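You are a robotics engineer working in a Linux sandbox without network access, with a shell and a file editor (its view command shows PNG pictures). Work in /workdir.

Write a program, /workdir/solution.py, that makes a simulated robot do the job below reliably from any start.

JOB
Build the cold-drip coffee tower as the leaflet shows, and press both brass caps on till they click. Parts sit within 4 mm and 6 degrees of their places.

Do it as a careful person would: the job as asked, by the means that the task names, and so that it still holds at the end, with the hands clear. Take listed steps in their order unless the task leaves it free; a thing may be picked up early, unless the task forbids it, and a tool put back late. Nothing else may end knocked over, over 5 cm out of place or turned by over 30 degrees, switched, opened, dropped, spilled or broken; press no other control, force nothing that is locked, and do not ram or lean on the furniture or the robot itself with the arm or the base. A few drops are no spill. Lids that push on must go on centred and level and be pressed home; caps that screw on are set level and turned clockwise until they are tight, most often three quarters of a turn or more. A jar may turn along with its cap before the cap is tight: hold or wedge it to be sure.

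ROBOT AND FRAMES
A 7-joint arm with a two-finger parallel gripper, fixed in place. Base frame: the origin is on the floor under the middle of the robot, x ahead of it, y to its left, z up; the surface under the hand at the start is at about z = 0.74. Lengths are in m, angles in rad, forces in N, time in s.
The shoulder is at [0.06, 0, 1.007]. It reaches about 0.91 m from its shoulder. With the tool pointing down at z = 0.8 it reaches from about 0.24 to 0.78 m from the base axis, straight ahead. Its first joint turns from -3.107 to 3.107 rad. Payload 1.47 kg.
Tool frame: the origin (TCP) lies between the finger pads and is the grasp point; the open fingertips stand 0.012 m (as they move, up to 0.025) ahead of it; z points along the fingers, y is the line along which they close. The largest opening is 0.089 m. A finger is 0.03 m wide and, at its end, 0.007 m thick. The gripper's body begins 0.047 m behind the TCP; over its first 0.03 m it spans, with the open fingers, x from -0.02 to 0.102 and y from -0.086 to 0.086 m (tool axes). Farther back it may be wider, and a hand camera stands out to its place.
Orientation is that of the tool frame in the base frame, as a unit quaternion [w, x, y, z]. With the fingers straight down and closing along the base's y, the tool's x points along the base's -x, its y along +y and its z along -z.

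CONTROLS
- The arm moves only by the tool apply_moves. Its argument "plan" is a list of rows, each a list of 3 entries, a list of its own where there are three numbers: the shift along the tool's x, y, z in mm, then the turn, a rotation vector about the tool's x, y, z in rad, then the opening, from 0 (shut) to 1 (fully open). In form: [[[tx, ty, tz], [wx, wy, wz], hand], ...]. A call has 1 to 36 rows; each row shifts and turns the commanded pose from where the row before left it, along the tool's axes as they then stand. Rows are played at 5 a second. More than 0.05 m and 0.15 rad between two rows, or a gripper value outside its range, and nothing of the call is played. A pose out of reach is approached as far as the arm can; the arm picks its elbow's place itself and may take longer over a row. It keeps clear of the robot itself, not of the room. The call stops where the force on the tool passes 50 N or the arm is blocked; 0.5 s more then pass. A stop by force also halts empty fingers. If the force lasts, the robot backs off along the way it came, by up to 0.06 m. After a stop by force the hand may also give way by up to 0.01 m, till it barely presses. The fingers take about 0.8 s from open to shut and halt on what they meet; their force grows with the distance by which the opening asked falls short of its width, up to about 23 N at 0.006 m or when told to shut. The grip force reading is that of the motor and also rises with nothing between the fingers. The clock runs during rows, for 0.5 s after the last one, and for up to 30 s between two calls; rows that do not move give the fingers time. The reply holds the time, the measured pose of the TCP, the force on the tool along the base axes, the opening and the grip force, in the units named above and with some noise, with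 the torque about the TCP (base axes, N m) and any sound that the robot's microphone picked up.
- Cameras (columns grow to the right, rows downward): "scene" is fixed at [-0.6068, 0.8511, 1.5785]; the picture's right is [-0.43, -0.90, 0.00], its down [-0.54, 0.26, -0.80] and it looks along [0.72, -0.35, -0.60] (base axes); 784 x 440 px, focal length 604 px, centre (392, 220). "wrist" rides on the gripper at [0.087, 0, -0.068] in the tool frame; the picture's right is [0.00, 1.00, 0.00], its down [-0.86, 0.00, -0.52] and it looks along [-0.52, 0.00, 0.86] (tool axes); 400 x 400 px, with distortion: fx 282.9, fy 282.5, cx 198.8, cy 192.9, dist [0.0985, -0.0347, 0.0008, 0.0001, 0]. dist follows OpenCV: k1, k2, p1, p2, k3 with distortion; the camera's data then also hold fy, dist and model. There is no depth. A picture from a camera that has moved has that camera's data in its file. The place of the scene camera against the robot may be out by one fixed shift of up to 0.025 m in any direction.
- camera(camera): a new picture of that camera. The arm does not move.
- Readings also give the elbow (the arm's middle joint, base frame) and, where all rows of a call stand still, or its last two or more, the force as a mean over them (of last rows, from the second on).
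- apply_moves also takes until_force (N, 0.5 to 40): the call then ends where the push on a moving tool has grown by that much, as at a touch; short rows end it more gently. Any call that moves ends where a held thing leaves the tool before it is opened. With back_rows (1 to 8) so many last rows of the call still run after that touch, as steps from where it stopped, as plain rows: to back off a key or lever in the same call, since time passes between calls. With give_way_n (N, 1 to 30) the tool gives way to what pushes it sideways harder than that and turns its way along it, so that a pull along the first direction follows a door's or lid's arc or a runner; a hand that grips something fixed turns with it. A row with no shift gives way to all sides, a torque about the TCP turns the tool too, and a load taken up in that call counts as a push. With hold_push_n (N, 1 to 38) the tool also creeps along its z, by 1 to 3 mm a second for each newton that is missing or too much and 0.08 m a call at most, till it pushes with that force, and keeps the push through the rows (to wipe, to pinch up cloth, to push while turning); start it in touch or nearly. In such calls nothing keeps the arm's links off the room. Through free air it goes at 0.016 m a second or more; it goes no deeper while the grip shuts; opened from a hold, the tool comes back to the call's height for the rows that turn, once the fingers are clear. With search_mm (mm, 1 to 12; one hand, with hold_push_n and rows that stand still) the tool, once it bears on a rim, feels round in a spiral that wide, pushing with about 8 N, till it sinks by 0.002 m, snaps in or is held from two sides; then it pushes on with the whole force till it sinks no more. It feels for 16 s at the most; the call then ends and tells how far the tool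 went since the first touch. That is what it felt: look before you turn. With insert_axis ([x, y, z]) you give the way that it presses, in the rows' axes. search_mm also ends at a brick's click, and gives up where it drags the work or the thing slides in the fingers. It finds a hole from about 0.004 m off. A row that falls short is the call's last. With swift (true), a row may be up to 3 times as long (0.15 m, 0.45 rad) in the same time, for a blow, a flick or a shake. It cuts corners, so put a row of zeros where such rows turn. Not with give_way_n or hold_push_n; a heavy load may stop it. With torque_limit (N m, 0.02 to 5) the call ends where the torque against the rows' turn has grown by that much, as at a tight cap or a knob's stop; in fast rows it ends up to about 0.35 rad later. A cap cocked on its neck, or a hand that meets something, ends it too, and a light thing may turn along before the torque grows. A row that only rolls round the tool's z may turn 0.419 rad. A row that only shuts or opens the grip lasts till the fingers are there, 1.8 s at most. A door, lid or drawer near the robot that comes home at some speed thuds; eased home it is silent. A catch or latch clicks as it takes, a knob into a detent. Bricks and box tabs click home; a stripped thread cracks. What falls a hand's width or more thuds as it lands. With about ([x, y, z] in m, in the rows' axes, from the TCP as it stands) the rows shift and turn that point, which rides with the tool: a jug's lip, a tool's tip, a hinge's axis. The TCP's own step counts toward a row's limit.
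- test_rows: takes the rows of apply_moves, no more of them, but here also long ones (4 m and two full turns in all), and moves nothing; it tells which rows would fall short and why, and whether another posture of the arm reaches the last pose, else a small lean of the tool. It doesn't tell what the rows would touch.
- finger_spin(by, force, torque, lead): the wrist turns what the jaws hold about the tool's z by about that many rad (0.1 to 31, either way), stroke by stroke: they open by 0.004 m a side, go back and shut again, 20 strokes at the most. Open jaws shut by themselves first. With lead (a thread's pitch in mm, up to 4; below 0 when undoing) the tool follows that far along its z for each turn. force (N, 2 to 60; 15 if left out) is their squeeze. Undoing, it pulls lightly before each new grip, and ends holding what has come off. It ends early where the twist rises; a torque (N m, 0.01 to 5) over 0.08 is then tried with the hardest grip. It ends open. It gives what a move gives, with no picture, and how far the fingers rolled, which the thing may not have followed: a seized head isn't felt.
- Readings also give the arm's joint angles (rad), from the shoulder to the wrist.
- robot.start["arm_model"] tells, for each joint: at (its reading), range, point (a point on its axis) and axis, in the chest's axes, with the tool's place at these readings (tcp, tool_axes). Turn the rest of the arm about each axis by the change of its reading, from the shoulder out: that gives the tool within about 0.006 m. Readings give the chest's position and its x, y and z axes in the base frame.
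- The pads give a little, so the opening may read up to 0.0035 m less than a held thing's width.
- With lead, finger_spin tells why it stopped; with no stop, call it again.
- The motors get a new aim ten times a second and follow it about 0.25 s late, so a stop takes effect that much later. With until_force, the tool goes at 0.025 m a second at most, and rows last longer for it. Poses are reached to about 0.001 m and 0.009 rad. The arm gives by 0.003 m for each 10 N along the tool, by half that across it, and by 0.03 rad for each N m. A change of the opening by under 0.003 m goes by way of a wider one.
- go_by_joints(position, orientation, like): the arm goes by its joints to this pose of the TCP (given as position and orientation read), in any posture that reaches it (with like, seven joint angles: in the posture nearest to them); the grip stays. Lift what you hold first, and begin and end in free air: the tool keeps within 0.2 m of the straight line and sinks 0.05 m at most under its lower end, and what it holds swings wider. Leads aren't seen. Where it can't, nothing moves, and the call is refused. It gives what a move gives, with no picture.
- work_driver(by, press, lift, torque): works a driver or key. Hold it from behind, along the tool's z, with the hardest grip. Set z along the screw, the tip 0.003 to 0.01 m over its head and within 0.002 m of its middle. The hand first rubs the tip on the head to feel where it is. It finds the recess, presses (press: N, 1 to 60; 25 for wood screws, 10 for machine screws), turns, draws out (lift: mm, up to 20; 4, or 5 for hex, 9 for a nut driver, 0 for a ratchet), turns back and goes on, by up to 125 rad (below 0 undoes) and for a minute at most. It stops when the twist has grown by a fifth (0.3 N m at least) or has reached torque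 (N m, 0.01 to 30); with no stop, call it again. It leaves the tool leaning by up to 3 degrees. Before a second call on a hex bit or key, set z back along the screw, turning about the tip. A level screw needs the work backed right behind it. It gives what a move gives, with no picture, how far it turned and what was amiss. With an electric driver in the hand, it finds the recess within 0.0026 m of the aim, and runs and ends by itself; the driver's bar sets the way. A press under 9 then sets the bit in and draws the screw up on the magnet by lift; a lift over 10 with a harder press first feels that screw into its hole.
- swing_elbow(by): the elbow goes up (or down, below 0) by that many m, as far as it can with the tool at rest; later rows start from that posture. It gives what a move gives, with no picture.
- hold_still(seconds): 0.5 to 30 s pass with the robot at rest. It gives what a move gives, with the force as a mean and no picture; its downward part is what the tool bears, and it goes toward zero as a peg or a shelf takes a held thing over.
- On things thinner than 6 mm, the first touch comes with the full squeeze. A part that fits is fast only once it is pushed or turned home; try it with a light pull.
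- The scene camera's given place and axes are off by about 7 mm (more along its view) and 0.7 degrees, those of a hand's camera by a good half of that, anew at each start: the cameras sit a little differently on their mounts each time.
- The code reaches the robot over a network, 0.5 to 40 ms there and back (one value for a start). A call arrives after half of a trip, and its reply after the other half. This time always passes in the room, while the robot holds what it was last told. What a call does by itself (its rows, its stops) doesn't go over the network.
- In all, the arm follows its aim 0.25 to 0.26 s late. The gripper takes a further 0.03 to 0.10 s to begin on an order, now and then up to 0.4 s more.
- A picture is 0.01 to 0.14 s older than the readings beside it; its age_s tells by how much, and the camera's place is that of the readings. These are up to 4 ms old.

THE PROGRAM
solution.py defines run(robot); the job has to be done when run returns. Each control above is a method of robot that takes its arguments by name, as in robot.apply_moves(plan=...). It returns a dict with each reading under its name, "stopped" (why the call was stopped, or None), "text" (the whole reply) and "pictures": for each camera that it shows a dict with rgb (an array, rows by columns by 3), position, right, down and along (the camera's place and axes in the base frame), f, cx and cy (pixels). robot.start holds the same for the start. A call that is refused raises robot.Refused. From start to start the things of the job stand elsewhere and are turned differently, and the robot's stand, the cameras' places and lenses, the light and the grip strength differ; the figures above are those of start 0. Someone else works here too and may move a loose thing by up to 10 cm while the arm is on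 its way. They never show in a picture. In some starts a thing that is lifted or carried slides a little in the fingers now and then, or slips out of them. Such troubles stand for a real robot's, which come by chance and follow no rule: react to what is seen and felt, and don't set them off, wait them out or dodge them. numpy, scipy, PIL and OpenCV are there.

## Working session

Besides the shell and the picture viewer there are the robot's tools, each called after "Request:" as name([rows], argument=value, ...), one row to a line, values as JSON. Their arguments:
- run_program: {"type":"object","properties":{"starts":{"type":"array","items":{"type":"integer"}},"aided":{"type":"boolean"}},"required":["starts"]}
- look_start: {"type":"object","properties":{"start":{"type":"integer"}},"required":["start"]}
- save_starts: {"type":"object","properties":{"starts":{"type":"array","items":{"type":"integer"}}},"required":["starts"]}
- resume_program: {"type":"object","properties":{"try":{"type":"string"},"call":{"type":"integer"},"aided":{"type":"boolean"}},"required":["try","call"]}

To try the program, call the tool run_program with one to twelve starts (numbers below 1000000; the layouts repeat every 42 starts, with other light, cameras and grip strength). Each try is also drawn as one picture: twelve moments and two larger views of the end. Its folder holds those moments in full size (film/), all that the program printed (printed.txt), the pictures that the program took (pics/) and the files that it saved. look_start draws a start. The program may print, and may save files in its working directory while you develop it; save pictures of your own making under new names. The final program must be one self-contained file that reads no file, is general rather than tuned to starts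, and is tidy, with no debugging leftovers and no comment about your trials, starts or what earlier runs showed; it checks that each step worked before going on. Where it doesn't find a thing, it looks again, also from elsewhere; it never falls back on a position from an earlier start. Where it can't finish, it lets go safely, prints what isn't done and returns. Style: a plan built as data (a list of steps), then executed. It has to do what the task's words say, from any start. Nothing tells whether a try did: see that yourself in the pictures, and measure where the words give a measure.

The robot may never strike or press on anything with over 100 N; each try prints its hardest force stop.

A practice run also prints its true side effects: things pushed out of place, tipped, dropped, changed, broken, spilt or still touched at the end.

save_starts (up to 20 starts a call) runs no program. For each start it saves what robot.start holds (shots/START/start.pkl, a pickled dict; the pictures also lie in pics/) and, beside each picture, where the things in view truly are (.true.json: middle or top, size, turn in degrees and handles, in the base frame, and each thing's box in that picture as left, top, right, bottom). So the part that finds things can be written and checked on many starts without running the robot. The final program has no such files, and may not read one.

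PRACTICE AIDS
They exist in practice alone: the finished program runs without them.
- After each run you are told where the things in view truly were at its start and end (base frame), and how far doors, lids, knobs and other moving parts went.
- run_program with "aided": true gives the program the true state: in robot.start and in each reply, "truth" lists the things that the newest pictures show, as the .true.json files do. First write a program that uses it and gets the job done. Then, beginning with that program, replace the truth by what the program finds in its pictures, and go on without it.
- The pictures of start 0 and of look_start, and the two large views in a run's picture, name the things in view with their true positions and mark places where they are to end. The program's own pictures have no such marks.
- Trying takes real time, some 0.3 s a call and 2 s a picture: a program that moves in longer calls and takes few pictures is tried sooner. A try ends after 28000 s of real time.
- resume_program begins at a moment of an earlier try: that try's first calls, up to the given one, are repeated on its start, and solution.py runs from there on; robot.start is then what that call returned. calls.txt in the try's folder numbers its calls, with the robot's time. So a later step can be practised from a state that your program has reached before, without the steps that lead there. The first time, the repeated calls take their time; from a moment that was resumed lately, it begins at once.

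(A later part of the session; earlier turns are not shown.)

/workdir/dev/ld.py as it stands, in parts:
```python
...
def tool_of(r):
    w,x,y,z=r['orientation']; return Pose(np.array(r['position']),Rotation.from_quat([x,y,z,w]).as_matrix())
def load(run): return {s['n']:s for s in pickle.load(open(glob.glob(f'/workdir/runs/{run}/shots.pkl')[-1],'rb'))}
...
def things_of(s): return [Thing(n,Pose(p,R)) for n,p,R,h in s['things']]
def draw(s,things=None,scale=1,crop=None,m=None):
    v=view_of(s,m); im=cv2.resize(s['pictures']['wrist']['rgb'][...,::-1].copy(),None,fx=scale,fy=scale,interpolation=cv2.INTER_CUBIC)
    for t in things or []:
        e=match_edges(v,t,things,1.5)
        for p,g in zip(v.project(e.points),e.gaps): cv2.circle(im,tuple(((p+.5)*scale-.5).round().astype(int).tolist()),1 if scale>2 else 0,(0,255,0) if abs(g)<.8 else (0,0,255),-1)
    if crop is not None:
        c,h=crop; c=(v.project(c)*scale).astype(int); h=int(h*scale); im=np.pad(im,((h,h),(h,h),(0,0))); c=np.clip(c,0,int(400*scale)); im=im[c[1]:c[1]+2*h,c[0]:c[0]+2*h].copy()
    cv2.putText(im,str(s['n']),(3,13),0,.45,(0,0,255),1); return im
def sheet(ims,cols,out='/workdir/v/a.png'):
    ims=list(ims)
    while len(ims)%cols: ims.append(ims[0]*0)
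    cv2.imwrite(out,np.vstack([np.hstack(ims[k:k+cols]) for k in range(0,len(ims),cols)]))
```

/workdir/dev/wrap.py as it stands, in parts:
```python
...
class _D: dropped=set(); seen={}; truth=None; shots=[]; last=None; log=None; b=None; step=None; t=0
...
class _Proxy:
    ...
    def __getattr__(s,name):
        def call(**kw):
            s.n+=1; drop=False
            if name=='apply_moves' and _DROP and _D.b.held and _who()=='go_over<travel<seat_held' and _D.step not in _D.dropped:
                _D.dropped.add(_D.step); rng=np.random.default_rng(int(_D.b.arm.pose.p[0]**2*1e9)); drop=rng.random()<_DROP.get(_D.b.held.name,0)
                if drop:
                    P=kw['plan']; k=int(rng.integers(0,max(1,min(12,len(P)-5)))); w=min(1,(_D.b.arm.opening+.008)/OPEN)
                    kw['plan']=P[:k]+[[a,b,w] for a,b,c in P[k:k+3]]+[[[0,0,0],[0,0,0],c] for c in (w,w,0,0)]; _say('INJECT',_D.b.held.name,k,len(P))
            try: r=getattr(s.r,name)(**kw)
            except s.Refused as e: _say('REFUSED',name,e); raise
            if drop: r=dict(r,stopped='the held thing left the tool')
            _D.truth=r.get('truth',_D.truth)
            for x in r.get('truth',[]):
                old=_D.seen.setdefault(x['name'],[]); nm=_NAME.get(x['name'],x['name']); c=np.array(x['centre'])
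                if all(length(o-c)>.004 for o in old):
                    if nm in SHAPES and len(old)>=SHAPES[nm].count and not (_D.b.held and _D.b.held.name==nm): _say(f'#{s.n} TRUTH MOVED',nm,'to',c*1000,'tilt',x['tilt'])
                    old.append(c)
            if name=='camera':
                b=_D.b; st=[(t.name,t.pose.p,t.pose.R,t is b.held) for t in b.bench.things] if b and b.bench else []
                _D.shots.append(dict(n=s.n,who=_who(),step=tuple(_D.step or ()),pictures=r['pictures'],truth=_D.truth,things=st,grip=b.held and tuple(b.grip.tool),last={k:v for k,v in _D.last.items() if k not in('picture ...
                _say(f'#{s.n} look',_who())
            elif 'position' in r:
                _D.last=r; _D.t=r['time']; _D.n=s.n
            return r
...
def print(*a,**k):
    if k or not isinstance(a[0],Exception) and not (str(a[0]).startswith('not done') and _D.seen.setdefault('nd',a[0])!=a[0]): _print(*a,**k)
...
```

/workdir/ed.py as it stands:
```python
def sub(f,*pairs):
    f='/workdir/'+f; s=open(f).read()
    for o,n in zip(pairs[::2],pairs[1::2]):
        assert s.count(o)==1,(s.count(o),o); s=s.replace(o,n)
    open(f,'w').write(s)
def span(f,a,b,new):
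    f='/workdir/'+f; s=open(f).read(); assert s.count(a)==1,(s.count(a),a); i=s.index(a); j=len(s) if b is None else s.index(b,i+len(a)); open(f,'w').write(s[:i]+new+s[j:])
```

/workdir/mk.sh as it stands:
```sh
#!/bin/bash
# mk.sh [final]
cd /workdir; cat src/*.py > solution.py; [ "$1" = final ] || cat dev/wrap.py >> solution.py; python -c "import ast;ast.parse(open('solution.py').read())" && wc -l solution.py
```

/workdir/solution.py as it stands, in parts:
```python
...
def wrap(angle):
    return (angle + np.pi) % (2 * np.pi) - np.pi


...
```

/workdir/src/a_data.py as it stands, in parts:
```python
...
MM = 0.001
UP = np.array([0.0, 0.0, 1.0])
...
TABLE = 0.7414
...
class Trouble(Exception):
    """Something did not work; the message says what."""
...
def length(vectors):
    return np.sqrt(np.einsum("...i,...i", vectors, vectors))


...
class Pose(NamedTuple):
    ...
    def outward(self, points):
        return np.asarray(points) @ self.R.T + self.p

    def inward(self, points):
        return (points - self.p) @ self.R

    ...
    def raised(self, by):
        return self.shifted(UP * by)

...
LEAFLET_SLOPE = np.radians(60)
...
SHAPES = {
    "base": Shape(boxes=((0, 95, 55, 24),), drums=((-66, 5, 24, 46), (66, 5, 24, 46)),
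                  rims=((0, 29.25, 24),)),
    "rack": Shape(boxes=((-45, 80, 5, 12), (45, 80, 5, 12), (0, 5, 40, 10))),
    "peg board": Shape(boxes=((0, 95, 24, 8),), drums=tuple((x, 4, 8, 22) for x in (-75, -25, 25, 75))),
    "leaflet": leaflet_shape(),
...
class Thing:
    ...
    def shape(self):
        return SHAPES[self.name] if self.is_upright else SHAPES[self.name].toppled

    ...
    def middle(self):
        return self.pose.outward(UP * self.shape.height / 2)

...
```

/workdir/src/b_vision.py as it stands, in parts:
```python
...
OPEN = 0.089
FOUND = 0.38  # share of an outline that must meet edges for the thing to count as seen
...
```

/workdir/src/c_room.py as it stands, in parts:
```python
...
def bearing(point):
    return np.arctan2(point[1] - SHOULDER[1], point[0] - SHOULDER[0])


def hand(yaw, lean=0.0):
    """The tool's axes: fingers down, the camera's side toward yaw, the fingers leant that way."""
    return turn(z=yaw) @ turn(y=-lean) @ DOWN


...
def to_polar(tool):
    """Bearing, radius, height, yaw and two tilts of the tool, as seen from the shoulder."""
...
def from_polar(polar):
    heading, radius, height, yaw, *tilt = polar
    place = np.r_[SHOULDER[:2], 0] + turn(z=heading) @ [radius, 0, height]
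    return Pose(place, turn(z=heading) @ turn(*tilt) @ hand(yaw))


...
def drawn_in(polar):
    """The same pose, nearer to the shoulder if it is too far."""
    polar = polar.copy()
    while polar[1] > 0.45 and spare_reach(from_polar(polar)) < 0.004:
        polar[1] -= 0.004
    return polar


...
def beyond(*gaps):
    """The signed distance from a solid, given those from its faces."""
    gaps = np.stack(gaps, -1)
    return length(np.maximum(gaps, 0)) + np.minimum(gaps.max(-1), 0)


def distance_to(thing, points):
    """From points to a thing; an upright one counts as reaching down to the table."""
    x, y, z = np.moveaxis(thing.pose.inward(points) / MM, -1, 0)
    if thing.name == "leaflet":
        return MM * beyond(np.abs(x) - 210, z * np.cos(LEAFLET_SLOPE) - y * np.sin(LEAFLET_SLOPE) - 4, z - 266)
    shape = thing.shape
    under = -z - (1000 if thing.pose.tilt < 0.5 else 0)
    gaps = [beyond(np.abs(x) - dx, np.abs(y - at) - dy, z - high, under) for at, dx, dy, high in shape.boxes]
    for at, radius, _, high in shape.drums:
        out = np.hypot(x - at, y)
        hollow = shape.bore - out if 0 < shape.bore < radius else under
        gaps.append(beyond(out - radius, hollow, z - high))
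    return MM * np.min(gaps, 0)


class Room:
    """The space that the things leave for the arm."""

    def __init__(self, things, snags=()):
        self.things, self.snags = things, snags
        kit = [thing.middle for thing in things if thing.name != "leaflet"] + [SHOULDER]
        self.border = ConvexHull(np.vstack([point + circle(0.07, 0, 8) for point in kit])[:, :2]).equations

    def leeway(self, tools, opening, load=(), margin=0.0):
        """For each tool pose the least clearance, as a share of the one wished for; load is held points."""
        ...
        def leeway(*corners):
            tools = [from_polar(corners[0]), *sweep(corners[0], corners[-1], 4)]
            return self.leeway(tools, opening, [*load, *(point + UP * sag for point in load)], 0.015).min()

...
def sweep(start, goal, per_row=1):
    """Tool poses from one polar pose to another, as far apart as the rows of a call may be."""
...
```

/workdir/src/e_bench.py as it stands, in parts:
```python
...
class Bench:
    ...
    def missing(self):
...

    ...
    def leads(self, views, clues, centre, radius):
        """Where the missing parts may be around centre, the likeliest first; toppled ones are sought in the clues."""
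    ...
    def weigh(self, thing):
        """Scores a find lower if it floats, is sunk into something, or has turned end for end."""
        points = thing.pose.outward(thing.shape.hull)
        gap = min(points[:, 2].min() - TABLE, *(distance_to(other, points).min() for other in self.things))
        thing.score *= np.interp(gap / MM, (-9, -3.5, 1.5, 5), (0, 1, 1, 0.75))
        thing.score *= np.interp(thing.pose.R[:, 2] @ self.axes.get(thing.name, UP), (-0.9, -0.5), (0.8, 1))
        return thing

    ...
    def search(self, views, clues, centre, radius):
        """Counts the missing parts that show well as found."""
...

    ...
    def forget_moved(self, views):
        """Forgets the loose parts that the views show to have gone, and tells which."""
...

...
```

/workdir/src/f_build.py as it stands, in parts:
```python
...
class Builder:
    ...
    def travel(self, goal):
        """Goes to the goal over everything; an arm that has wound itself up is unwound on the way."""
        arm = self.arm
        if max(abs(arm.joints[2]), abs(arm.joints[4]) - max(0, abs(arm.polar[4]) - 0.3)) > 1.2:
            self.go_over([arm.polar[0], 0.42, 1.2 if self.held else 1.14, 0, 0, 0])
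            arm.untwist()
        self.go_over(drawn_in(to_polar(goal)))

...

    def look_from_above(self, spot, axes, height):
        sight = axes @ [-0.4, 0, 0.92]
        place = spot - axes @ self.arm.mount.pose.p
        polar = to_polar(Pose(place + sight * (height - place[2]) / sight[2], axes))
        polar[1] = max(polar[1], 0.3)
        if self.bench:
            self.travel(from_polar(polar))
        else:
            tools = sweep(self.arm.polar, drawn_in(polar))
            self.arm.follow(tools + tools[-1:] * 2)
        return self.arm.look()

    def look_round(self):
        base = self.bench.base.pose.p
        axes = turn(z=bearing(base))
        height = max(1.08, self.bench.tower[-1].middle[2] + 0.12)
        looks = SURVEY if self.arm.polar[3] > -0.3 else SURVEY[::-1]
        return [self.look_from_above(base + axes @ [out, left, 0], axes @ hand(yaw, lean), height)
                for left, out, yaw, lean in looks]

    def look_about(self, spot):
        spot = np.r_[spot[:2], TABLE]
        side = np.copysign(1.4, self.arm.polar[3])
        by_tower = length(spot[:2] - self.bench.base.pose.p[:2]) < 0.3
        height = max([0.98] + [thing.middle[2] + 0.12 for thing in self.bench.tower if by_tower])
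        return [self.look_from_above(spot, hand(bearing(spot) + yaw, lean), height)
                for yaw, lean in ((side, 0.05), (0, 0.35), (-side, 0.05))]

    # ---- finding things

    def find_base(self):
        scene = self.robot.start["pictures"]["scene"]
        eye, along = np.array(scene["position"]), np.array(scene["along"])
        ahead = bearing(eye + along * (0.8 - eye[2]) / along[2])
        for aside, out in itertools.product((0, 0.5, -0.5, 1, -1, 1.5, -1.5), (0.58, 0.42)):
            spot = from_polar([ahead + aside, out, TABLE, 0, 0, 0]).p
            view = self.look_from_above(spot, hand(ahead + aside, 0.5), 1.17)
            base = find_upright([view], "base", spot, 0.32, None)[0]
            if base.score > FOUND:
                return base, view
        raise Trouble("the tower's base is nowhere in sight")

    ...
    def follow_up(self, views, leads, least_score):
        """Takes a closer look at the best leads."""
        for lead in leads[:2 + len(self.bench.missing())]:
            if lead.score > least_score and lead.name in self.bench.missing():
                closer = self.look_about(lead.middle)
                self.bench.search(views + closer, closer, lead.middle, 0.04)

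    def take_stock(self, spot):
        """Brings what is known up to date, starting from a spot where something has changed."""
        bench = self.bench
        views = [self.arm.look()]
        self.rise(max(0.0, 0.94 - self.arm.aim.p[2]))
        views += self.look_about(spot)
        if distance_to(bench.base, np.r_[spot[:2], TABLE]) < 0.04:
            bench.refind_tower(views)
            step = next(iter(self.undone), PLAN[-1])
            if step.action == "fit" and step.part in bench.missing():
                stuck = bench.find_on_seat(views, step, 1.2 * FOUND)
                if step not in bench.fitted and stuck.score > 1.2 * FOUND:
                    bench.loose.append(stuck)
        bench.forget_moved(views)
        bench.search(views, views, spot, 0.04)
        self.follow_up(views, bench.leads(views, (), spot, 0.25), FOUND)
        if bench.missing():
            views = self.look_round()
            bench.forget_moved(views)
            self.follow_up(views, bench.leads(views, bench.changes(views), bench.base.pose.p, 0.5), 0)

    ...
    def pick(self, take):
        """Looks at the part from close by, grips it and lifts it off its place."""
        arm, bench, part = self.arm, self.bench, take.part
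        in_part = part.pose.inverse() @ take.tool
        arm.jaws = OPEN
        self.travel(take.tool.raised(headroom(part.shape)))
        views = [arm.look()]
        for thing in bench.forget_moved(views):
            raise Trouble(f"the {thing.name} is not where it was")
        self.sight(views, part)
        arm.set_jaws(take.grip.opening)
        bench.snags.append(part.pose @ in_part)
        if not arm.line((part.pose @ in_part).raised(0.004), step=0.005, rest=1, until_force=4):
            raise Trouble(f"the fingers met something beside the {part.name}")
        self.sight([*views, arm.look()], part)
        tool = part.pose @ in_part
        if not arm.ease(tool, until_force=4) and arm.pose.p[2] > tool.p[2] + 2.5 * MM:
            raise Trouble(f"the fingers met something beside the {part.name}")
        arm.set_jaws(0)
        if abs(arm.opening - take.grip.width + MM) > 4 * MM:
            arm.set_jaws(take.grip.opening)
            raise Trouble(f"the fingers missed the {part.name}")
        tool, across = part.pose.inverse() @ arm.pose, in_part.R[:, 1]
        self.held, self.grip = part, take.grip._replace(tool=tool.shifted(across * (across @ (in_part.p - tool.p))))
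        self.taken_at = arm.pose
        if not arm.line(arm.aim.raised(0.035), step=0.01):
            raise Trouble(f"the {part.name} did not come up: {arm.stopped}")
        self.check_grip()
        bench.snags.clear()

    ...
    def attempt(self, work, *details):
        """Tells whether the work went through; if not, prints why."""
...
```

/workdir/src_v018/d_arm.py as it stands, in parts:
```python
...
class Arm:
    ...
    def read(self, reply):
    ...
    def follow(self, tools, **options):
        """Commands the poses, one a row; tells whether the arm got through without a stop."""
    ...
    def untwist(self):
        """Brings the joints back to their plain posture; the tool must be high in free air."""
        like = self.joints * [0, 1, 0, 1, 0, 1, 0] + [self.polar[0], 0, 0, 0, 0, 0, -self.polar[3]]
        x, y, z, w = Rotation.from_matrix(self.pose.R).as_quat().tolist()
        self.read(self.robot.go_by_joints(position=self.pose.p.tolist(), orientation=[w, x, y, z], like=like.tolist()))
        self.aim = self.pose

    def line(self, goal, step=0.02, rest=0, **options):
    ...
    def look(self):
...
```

```bash
cd /workdir; export OMP_NUM_THREADS=1 OPENBLAS_NUM_THREADS=1; grep -h "near mesh filter" runs/019*/log.txt runs/017*/log.txt | cut -c12-130; python - <<'E'
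exec(open('/workdir/dev/ld.py').read())
S=load('019_start1023'); ims=[]
for n in (174,176):
    s=S[n]; t=Thing('mesh filter',Pose(np.array([.3767,.5412,.8704]),np.eye(3)))
    ims+=[draw(s,[],3,(t.middle,65)),draw(s,[t],3,(t.middle,65))]
sheet(ims,4)
S=load('019_start1022'); s=S[249]; T=things_of(s); cap=[t for t in T if t.name=='brass cap' and t.pose.p[1]>.55][0]
room=Room([t for t in T if t is not cap]); tool=tool_of(s['last']); load_=tool.raised(-.005).inward(cap.pose.outward(cap.shape.hull))
for h in np.arange(0,.35,.02): print(round(h,2),room.leeway([tool.raised(h)],.0217,load_,.015),room.leeway([tool.raised(h)],.0217,load_,0),end=';')
E
```

```text
near mesh filter s=0.84 at [280.6 596.5 885.4] tilt 0.0 dT=[-0.4 -0.5  0.4] tiltT=0 off [-1.  -0.1 -0. ]
near mesh filter s=0.61 at [281.1 597.7 888.1] tilt 1.2 dT=[0.1 0.7 3.1] tiltT=0 off [-0.3  1.3  2.7]
near mesh filter s=0.71 at [400.5 494.8 885.4] tilt 0.0 dT=[ 0.5 -0.2  0.4] tiltT=0 off [-0.  -0.9 -0. ]
near mesh filter s=0.49 at [406.9 506.2 900. ] tilt 6.5 dT=[ 6.9 11.2 15. ] tiltT=0 off [ 6.3  8.8 14.7]
near mesh filter s=0.78 at [301.7 499.7 885.4] tilt 0.0 dT=[-0.3 -0.3  0.4] tiltT=0 off [-1.3  0.2 -0. ]
near mesh filter s=0.57 at [302.3 500.8 888.2] tilt 1.0 dT=[0.3 0.8 3.2] tiltT=0 off [-0.5  1.5  2.8]
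near mesh filter s=0.41 at [378.7 543.6 885.4] tilt 0.0 dT=[1.7 1.6 0.4] tiltT=0 off [ 1.   2.1 -0. ]
near mesh filter s=0.65 at [375.6 539.7 885.2] tilt 6.9 dT=[-1.4 -2.3  0.2] tiltT=0 off [-1.  -0.4 -0.1]
near mesh filter s=0.36 at [374.7 540.8 885.4] tilt 0.0 dT=[-2.3 -1.2  0.4] tiltT=0 off [-2.9 -0.8  0. ]
near mesh filter s=0.55 at [377.6 539.5 886.6] tilt 8.2 dT=[ 0.6 -2.5  1.6] tiltT=0 off [-0.2  0.2  1.3]
near mesh filter s=0.85 at [377.2 542.1 885.4] tilt 0.0 dT=[0.2 0.1 0.4] tiltT=0 off [-0.9  0.1  0. ]
near mesh filter s=0.85 at [377.2 542.2 886.2] tilt 0.2 dT=[0.2 0.2 1.2] tiltT=0 off [-0.8  0.1  0.8]
near mesh filter s=0.66 at [430.  550.8 885.4] tilt 0.0 dT=[ 0.  -0.2  0.4] tiltT=0 off [ 0.5  1.1 -0. ]
near mesh filter s=0.59 at [439.8 557.5 895.1] tilt 20.1 dT=[ 9.8  6.5 10.1] tiltT=0 off [ 5.2  7.8 10.6]
near mesh filter s=0.64 at [343.7 431.7 885.4] tilt 0.0 dT=[-0.3  0.7  0.4] tiltT=0 off [-1.8  0.1 -0. ]
near mesh filter s=0.51 at [345.8 434.3 885.8] tilt 6.7 dT=[1.8 3.3 0.8] tiltT=0 off [-0.9  1.4  0.5]
near mesh filter s=0.80 at [380.1 531.5 885.4] tilt 0.0 dT=[ 0.1 -0.5  0.4] tiltT=0 off [ 0.9 -0.7 -0. ]
near mesh filter s=0.79 at [380.3 531.9 886.3] tilt 0.4 dT=[ 0.3 -0.1  1.3] tiltT=0 off [ 1.2 -0.2  0.9]
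near mesh filter s=0.60 at [321.2 417.8 885.4] tilt 0.0 dT=[ 0.2 -0.2  0.4] tiltT=0 off [ 1.2 -0.   0. ]
near mesh filter s=0.66 at [321.6 418.  885.7] tilt 0.8 dT=[0.6 0.  0.7] tiltT=0 off [1.4 0.1 0.3]
near mesh filter s=0.73 at [279.6 453.  885.4] tilt 0.0 dT=[-0.4 -0.   0.4] tiltT=0 off [-0.4  0.2 -0. ]
near mesh filter s=0.65 at [283.9 460.4 901. ] tilt 1.4 dT=[ 3.9  7.4 16. ] tiltT=0 off [ 4.1  7.9 15.6]
near mesh filter s=0.78 at [352.1 430.9 885.4] tilt 0.0 dT=[ 0.1 -0.1  0.4] tiltT=0 off [-0.3 -0.8 -0. ]
near mesh filter s=0.79 at [352.3 431.4 886.3] tilt 0.3 dT=[0.3 0.4 1.3] tiltT=0 off [-0.1 -0.4  0.9]
near mesh filter s=0.67 at [342.5 436.1 885.4] tilt 0.0 dT=[-0.5  0.1  0.4] tiltT=0 off [-0.4  0.4  0. ]
near mesh filter s=0.71 at [342.6 436.1 885.2] tilt 1.0 dT=[-0.4  0.1  0.2] tiltT=0 off [-0.5  0.2 -0.2]
near mesh filter s=0.64 at [400.6 431.3 885.4] tilt 0.0 dT=[-0.4  0.3  0.4] tiltT=0 off [-0.   0.1  0. ]
near mesh filter s=0.73 at [398.8 429.  885.2] tilt 6.6 dT=[-2.2 -2.   0.2] tiltT=0 off [-0.7 -0.9 -0.1]
near mesh filter s=0.85 at [281.  596.  885.4] tilt 0.0 dT=[ 0.  -0.   0.4] tiltT=0 off [-0.5  1.   0. ]
near mesh filter s=0.86 at [281.2 596.4 886.3] tilt 0.3 dT=[0.2 0.4 1.3] tiltT=0 off [-0.3  1.4  0.9]
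near mesh filter s=0.75 at [493.9 502.9 885.4] tilt 0.0 dT=[-0.1 -0.1  0.4] tiltT=0 off [0.7 1.1 0. ]
near mesh filter s=0.60 at [495.1 504.2 889. ] tilt 1.9 dT=[1.1 1.2 4. ] tiltT=0 off [1.9 1.9 3.6]
near mesh filter s=0.75 at [402.5 351.  885.4] tilt 0.0 dT=[-0.5 -0.   0.4] tiltT=0 off [ 0.6  0.1 -0. ]
near mesh filter s=0.62 at [410.1 359.2 893.7] tilt 12.2 dT=[7.1 8.2 8.7] tiltT=0 off [6.  6.  8.6]
near mesh filter s=0.79 at [294.2 575.3 885.4] tilt 0.0 dT=[ 0.2 -0.7  0.4] tiltT=0 off [1.1 0.1 0. ]
near mesh filter s=0.74 at [294.7 576.6 888.1] tilt 0.4 dT=[0.7 0.6 3.1] tiltT=0 off [1.8 1.5 2.7]
0.0 [0.35] [0.64];0.02 [0.64] [1.];0.04 [0.64] [1.];0.06 [0.64] [1.];0.08 [0.7] [1.];0.1 [0.7] [1.];0.12 [0.78] [1.];0.14 [1.] [1.];0.16 [1.] [1.];0.18 [1.] [1.];0.2 [1.] [1.];0.22 [1.] [1.];0.24 [1.] [1.];0.26 [1.] [1.];0.28 [1.] [1.];0.3 [1.] [1.];0.32 [1.] [1.];0.34 [1.] [1.];
```

View /workdir/v/a.png

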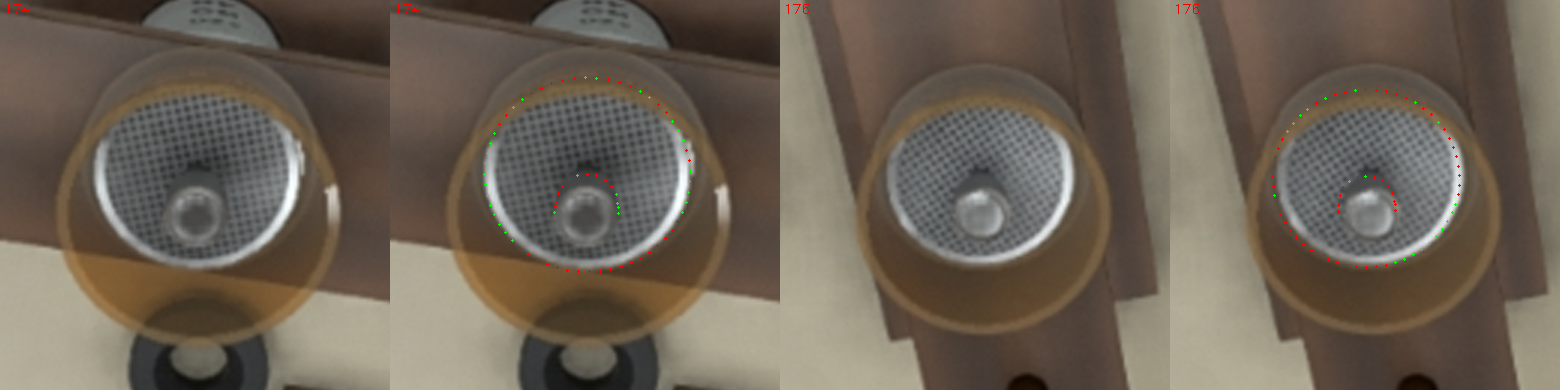

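```bash
cd /workdir; export OMP_NUM_THREADS=1 OPENBLAS_NUM_THREADS=1; cp -r src src_v019; grep -rn "swing_elbow" --include=*.py --include=calls.txt . | head -5 | cut -c1-150; python - <<'E'
from ed import *
sub('src/d_arm.py','''        self.read(self.robot.go_by_joints(position=self.pose.p.tolist(), orientation=[w, x, y, z], like=like.tolist()))
        self.aim = self.pose
''','''        try:
            reply = self.robot.go_by_joints(position=self.pose.p.tolist(), orientation=[w, x, y, z], like=like.tolist())
        except self.robot.Refused:
            reply = self.robot.swing_elbow(by=0.2)
        self.read(reply)
        self.aim = self.pose
''')
sub('src/e_bench.py','''        points = thing.pose.outward(thing.shape.hull)
        gap = min(points[:, 2].min() - TABLE, *(distance_to(other, points).min() for other in self.things))
        thing.score *= np.interp(gap / MM, (-9, -3.5, 1.5, 5), (0, 1, 1, 0.75))
''','''        for drop, gaps, factors in ((0, (-9, -3.5), (0, 1)), (5, (-3, -1), (1, 0.75))):
            points = thing.pose.outward(thing.shape.hull) - UP * drop * MM
            gap = min(points[:, 2].min() - TABLE, *(distance_to(other, points).min() for other in self.things))
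            thing.score *= np.interp(gap / MM, gaps, factors)
''')
span('src/f_build.py','    def look_from_above(self','    def look_round(self','''    def viewpoint(self, spot, axes, height):
        """The tool's pose, at this height and within reach, from which the camera looks at a spot."""
        sight = axes @ [-0.4, 0, 0.92]
        place = spot - axes @ self.arm.mount.pose.p
        polar = to_polar(Pose(place + sight * (height - place[2]) / sight[2], axes))
        polar[1] = max(polar[1], 0.3)
        return from_polar(drawn_in(polar))

    def look_from(self, tool):
        if self.bench:
            self.travel(tool)
        else:
            tools = sweep(self.arm.polar, to_polar(tool))
            self.arm.follow(tools + tools[-1:] * 2)
        return self.arm.look()

''')
sub('src/f_build.py','''        return [self.look_from_above(base + axes @ [out, left, 0], axes @ hand(yaw, lean), height)
''','''        return [self.look_from(self.viewpoint(base + axes @ [out, left, 0], axes @ hand(yaw, lean), height))
''','''self.look_from_above(spot, hand(ahead + aside, 0.5), 1.17)''','''self.look_from(self.viewpoint(spot, hand(ahead + aside, 0.5), 1.17))''')
span('src/f_build.py','    def look_about(self','    # ---- finding things','''    def look_about(self, spot, lowest=np.inf):
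        """Looks at a spot from three sides: from over everything, or from as near to lowest as there is room."""
        spot, side, views = np.r_[spot[:2], TABLE], np.copysign(1.4, self.arm.polar[3]), []
        by_tower = length(spot[:2] - self.bench.base.pose.p[:2]) < 0.3
        highest = max([0.98] + [thing.middle[2] + 0.12 for thing in self.bench.tower if by_tower])
        for yaw, lean in ((side, 0.05), (0, 0.35), (-side, 0.05)):
            tools = [self.viewpoint(spot, hand(bearing(spot) + yaw, lean), height)
                     for height in np.linspace(min(lowest, highest), highest, 6)]
            leeway = self.bench.room().leeway(tools, OPEN, margin=0.02)
            views.append(self.look_from(next((tool for tool, free in zip(tools, leeway) if free == 1), tools[-1])))
        return views

''')
sub('src/f_build.py','''                closer = self.look_about(lead.middle)
''','''                tallest = max(SHAPES[name].height for name in self.bench.missing())
                closer = self.look_about(lead.middle, lead.middle[2] + max(0.1, tallest + 0.04))
''','''        bench.search(views, views, spot, 0.04)
''','''        self.follow_up(views, bench.leads(views, views, spot, 0.04), 0.8 * FOUND)
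''','''        for thing in bench.forget_moved(views):
            raise Trouble(f"the {thing.name} is not where it was")
        self.sight(views, part)
''','''        self.sight(views, part)
        for thing in bench.forget_moved(views):
            raise Trouble(f"the {thing.name} is not where it was")
''')
sub('src/f_build.py','''            arm.untwist()
''','''            self.attempt(arm.untwist)
''')
E
./mk.sh; python dev/tat.py '019_start1012:454:7:373,451:brass cap' '019_start1012:499:4:373,451:brass cap' '018_start1018:2046:3:359,224:flask lid'; grep -n "TRUTH MOVED" runs/018_start101[67]/log.txt runs/018_start1021/log.txt | cut -c1-140
```

```text
2046 solution.py
019_start1012:454:7:373,451:brass cap 9 | brass cap s=0.47/4.8 [373. 452. 756.] tilt 11
   vessel None take 3.1 0.05 hindrance dripper
019_start1012:499:4:373,451:brass cap 5 | brass cap s=0.46/2.5 [373. 452. 755.] tilt 17
   vessel None take 3.5 0.03 hindrance dripper
018_start1018:2046:3:359,224:flask lid 5 | flask lid s=0.54/1.9 [357. 218. 766.] tilt 35
   vessel None take 0.6 -0.11 hindrance None
runs/018_start1016/log.txt:601: 734.9 #385 TRUTH MOVED dark shelf to [396. 496. 860.] tilt 0
runs/018_start1016/log.txt:602: 734.9 #385 TRUTH MOVED mesh filter to [395. 497. 886.] tilt 0
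runs/018_start1016/log.txt:610: 742.3 #390 TRUTH MOVED grounds cup to [402. 498. 875.] tilt 6
runs/018_start1016/log.txt:611: 742.3 #390 TRUTH MOVED mesh filter to [402. 499. 886.] tilt 6
runs/018_start1016/log.txt:612: 742.3 #390 TRUTH MOVED drip ring to [404. 500. 904.] tilt 6
runs/018_start1016/log.txt:615: 745.5 #392 TRUTH MOVED pale post to [459. 461. 955.] tilt 25
runs/018_start1016/log.txt:617: 747.0 #393 TRUTH MOVED pale post to [453. 377. 753.] tilt 90
runs/018_start1016/log.txt:663: 884.7 #424 TRUTH MOVED water flask to [487. 316. 779.] tilt 1
runs/018_start1016/log.txt:685: 931.5 #442 TRUTH MOVED pale post to [458. 367. 752.] tilt 90
runs/018_start1016/log.txt:697: 959.7 #453 TRUTH MOVED pale post to [460. 362. 753.] tilt 90
runs/018_start1016/log.txt:699: 962.8 #454 TRUTH MOVED pale post to [468. 344. 752.] tilt 90
runs/018_start1016/log.txt:700: 962.8 #454 TRUTH MOVED water flask to [492. 307. 780.] tilt 7
runs/018_start1016/log.txt:702: 966.1 #456 TRUTH MOVED water flask to [491. 312. 779.] tilt 0
runs/018_start1017/log.txt:193: 370.7 #132 TRUTH MOVED beaker to [374. 361. 781.] tilt 0
```

```bash
cd /workdir; export OMP_NUM_THREADS=1 OPENBLAS_NUM_THREADS=1; python - <<'E'
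from ed import *
span('src/c_room.py','def distance_to(','class Room','''def distance_to(thing, points, skirt=1000):
    """From points to a thing; under an upright one, skirt mm count as taken too."""
    x, y, z = np.moveaxis(thing.pose.inward(points) / MM, -1, 0)
    if thing.name == "leaflet":
        return MM * beyond(np.abs(x) - 210, z * np.cos(LEAFLET_SLOPE) - y * np.sin(LEAFLET_SLOPE) - 4, z - 266)
    shape, under = thing.shape, -z - skirt * thing.is_upright
    gaps = [beyond(np.abs(x) - dx, np.abs(y - at) - dy, z - high, under) for at, dx, dy, high in shape.boxes]
    for at, radius, low, high in shape.drums:
        out = np.hypot(x - at, y)
        wall = np.maximum(out - radius, shape.bore - out) if 0 < shape.bore < radius else out - radius
        gaps.append(beyond(wall, z - high, under + low))
    return MM * np.min(gaps, 0)


''')
span('src/e_bench.py','        for drop, gaps, factors','        thing.score *= np.interp(thing.pose.R','''        points = thing.pose.outward(thing.shape.hull)
        points = np.array([points, points - UP * 5 * MM])
        gaps = [points[..., 2] - TABLE, *(distance_to(other, points, 0) for other in self.things)]
        as_found, let_down = np.min(gaps, 2).T / MM
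        thing.score *= np.interp(as_found.min(), (-9, -3.5), (0, 1))
        thing.score *= np.interp((np.minimum(as_found, 0) - let_down).max(), (1, 3), (0.75, 1))
''')
E
./mk.sh; python dev/tat.py '019_start1012:454:7:373,451:brass cap' '019_start1012:499:4:373,451:brass cap' '018_start1018:2046:3:359,224:flask lid'; grep -h -E "LEAD|INJECT" runs/018_start1017/log.txt | tail -4 | cut -c1-170; grep -h -E "LEAD|INJECT" runs/018_start1021/log.txt | grep -A3 INJECT | tail -4 | cut -c1-170
```

```text
2047 solution.py
019_start1012:454:7:373,451:brass cap 8 | brass cap s=0.43/5.0 [373. 451. 751.] tilt 0
   vessel None take 3.5 0.16 hindrance dripper
019_start1012:499:4:373,451:brass cap 5 | brass cap s=0.46/2.0 [372. 452. 755.] tilt 48
   vessel None take inf None hindrance dripper
018_start1018:2046:3:359,224:flask lid 6 | flask lid s=0.54/1.9 [357. 218. 766.] tilt 35
   vessel None take 0.6 -0.11 hindrance None
4020.6     LEAD r=0.2 c=3 dark post s=0.20 at [772.8 370.6 819.4] tilt 0.2 dT=[333.8 -20.4  -0.6] tiltT=19
4020.6     LEAD r=0.2 c=3 dark post s=0.12 at [812.8 191.5 809.4] tilt 0.3 dT=[ 373.8 -199.5  -10.6] tiltT=19
4057.5     LEAD r=0.25 c=0 dark post s=0.38 at [ 76.7 461.5 809.4] tilt 2.6 dT=[-169.3 -116.5  -16.6] tiltT=0
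4057.5     LEAD r=0.25 c=0 dark post s=0.17 at [-16.5 395.5 809.3] tilt 0.1 dT=[-262.5 -182.5  -16.7] tiltT=0
 739.9 INJECT brass cap 10 19
 789.2     LEAD r=0.5 c=8 brass cap s=0.37 at [201.6 638.  752.3] tilt 98.2 dT=[-226.4  374.   -16.7] tiltT=0
 789.2     LEAD r=0.5 c=8 brass cap s=0.23 at [308.3 470.1 956.4] tilt 90.0 dT=[-119.7  206.1  187.4] tiltT=0
 830.8     LEAD r=0.04 c=3 brass cap s=0.32 at [188.6 635.2 752.3] tilt 83.8 dT=[-239.4  371.2  -16.7] tiltT=0
```

```bash
cd /workdir; grep -h -A25 "held thing left the tool;" runs/019_start1025/log.txt runs/019_start1027/log.txt | grep -E "TROUBLE|LEAD|TAKE" | cut -c1-150; python - <<'E'
from ed import *
sub('dev/wrap.py','''            s.n+=1; drop=False
''','''            s.n+=1; drop=False
            if _D.t>2400: raise RuntimeError('too long')
''')
E
cat > inj.sh <<'E'
#!/bin/bash
cd /workdir; ./mk.sh; echo "_DROP={k:v*${1:-.3} for k,v in {'beaker':.3,'dark post':.3,'pale post':.3,'dripper':.4,'water flask':.4,'brass cap':.4,'dark shelf':.4,'pale shelf':.4,'grounds cup':.4,'mesh filter':.5,'drip ring':.5,'flask lid':.6}.items()}" >> solution.py
E
./mk.sh
```

```text
 296.9 TROUBLE the arm was stopped on its way: stopped in row 3: the held thing left the tool; the commanded pose is now the measured one
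 313.8     LEAD r=0.04 c=4 mesh filter s=0.66 at [166.8 301.2 756.3] tilt 4.2 dT=[-0.2  0.2  0.3] tiltT=4
 313.8     TAKE mesh filter cost 1.2/0.0 [ 0.   0.  43.9] [0. 0.] lean 0.03 w 25 spare 65 yaw 0.0
 437.9 TROUBLE the arm was stopped on its way: stopped in row 10: the held thing left the tool; the commanded pose is now the measured one
 453.3     LEAD r=0.04 c=4 brass cap s=0.93 at [640.1 345.2 749.9] tilt 0.0 dT=[ 0.1  0.2 -0.1] tiltT=0
 453.3     LEAD r=0.04 c=4 brass cap s=0.18 at [611.4 365.8 752.4] tilt 90.0 dT=[-28.6  20.8   2.4] tiltT=0
 453.3     TAKE brass cap cost 3.1/0.0 [ 0.   0.  28.5] [0. 0.] lean 0.00 w 34 spare 50 yaw -0.0
2048 solution.py
```

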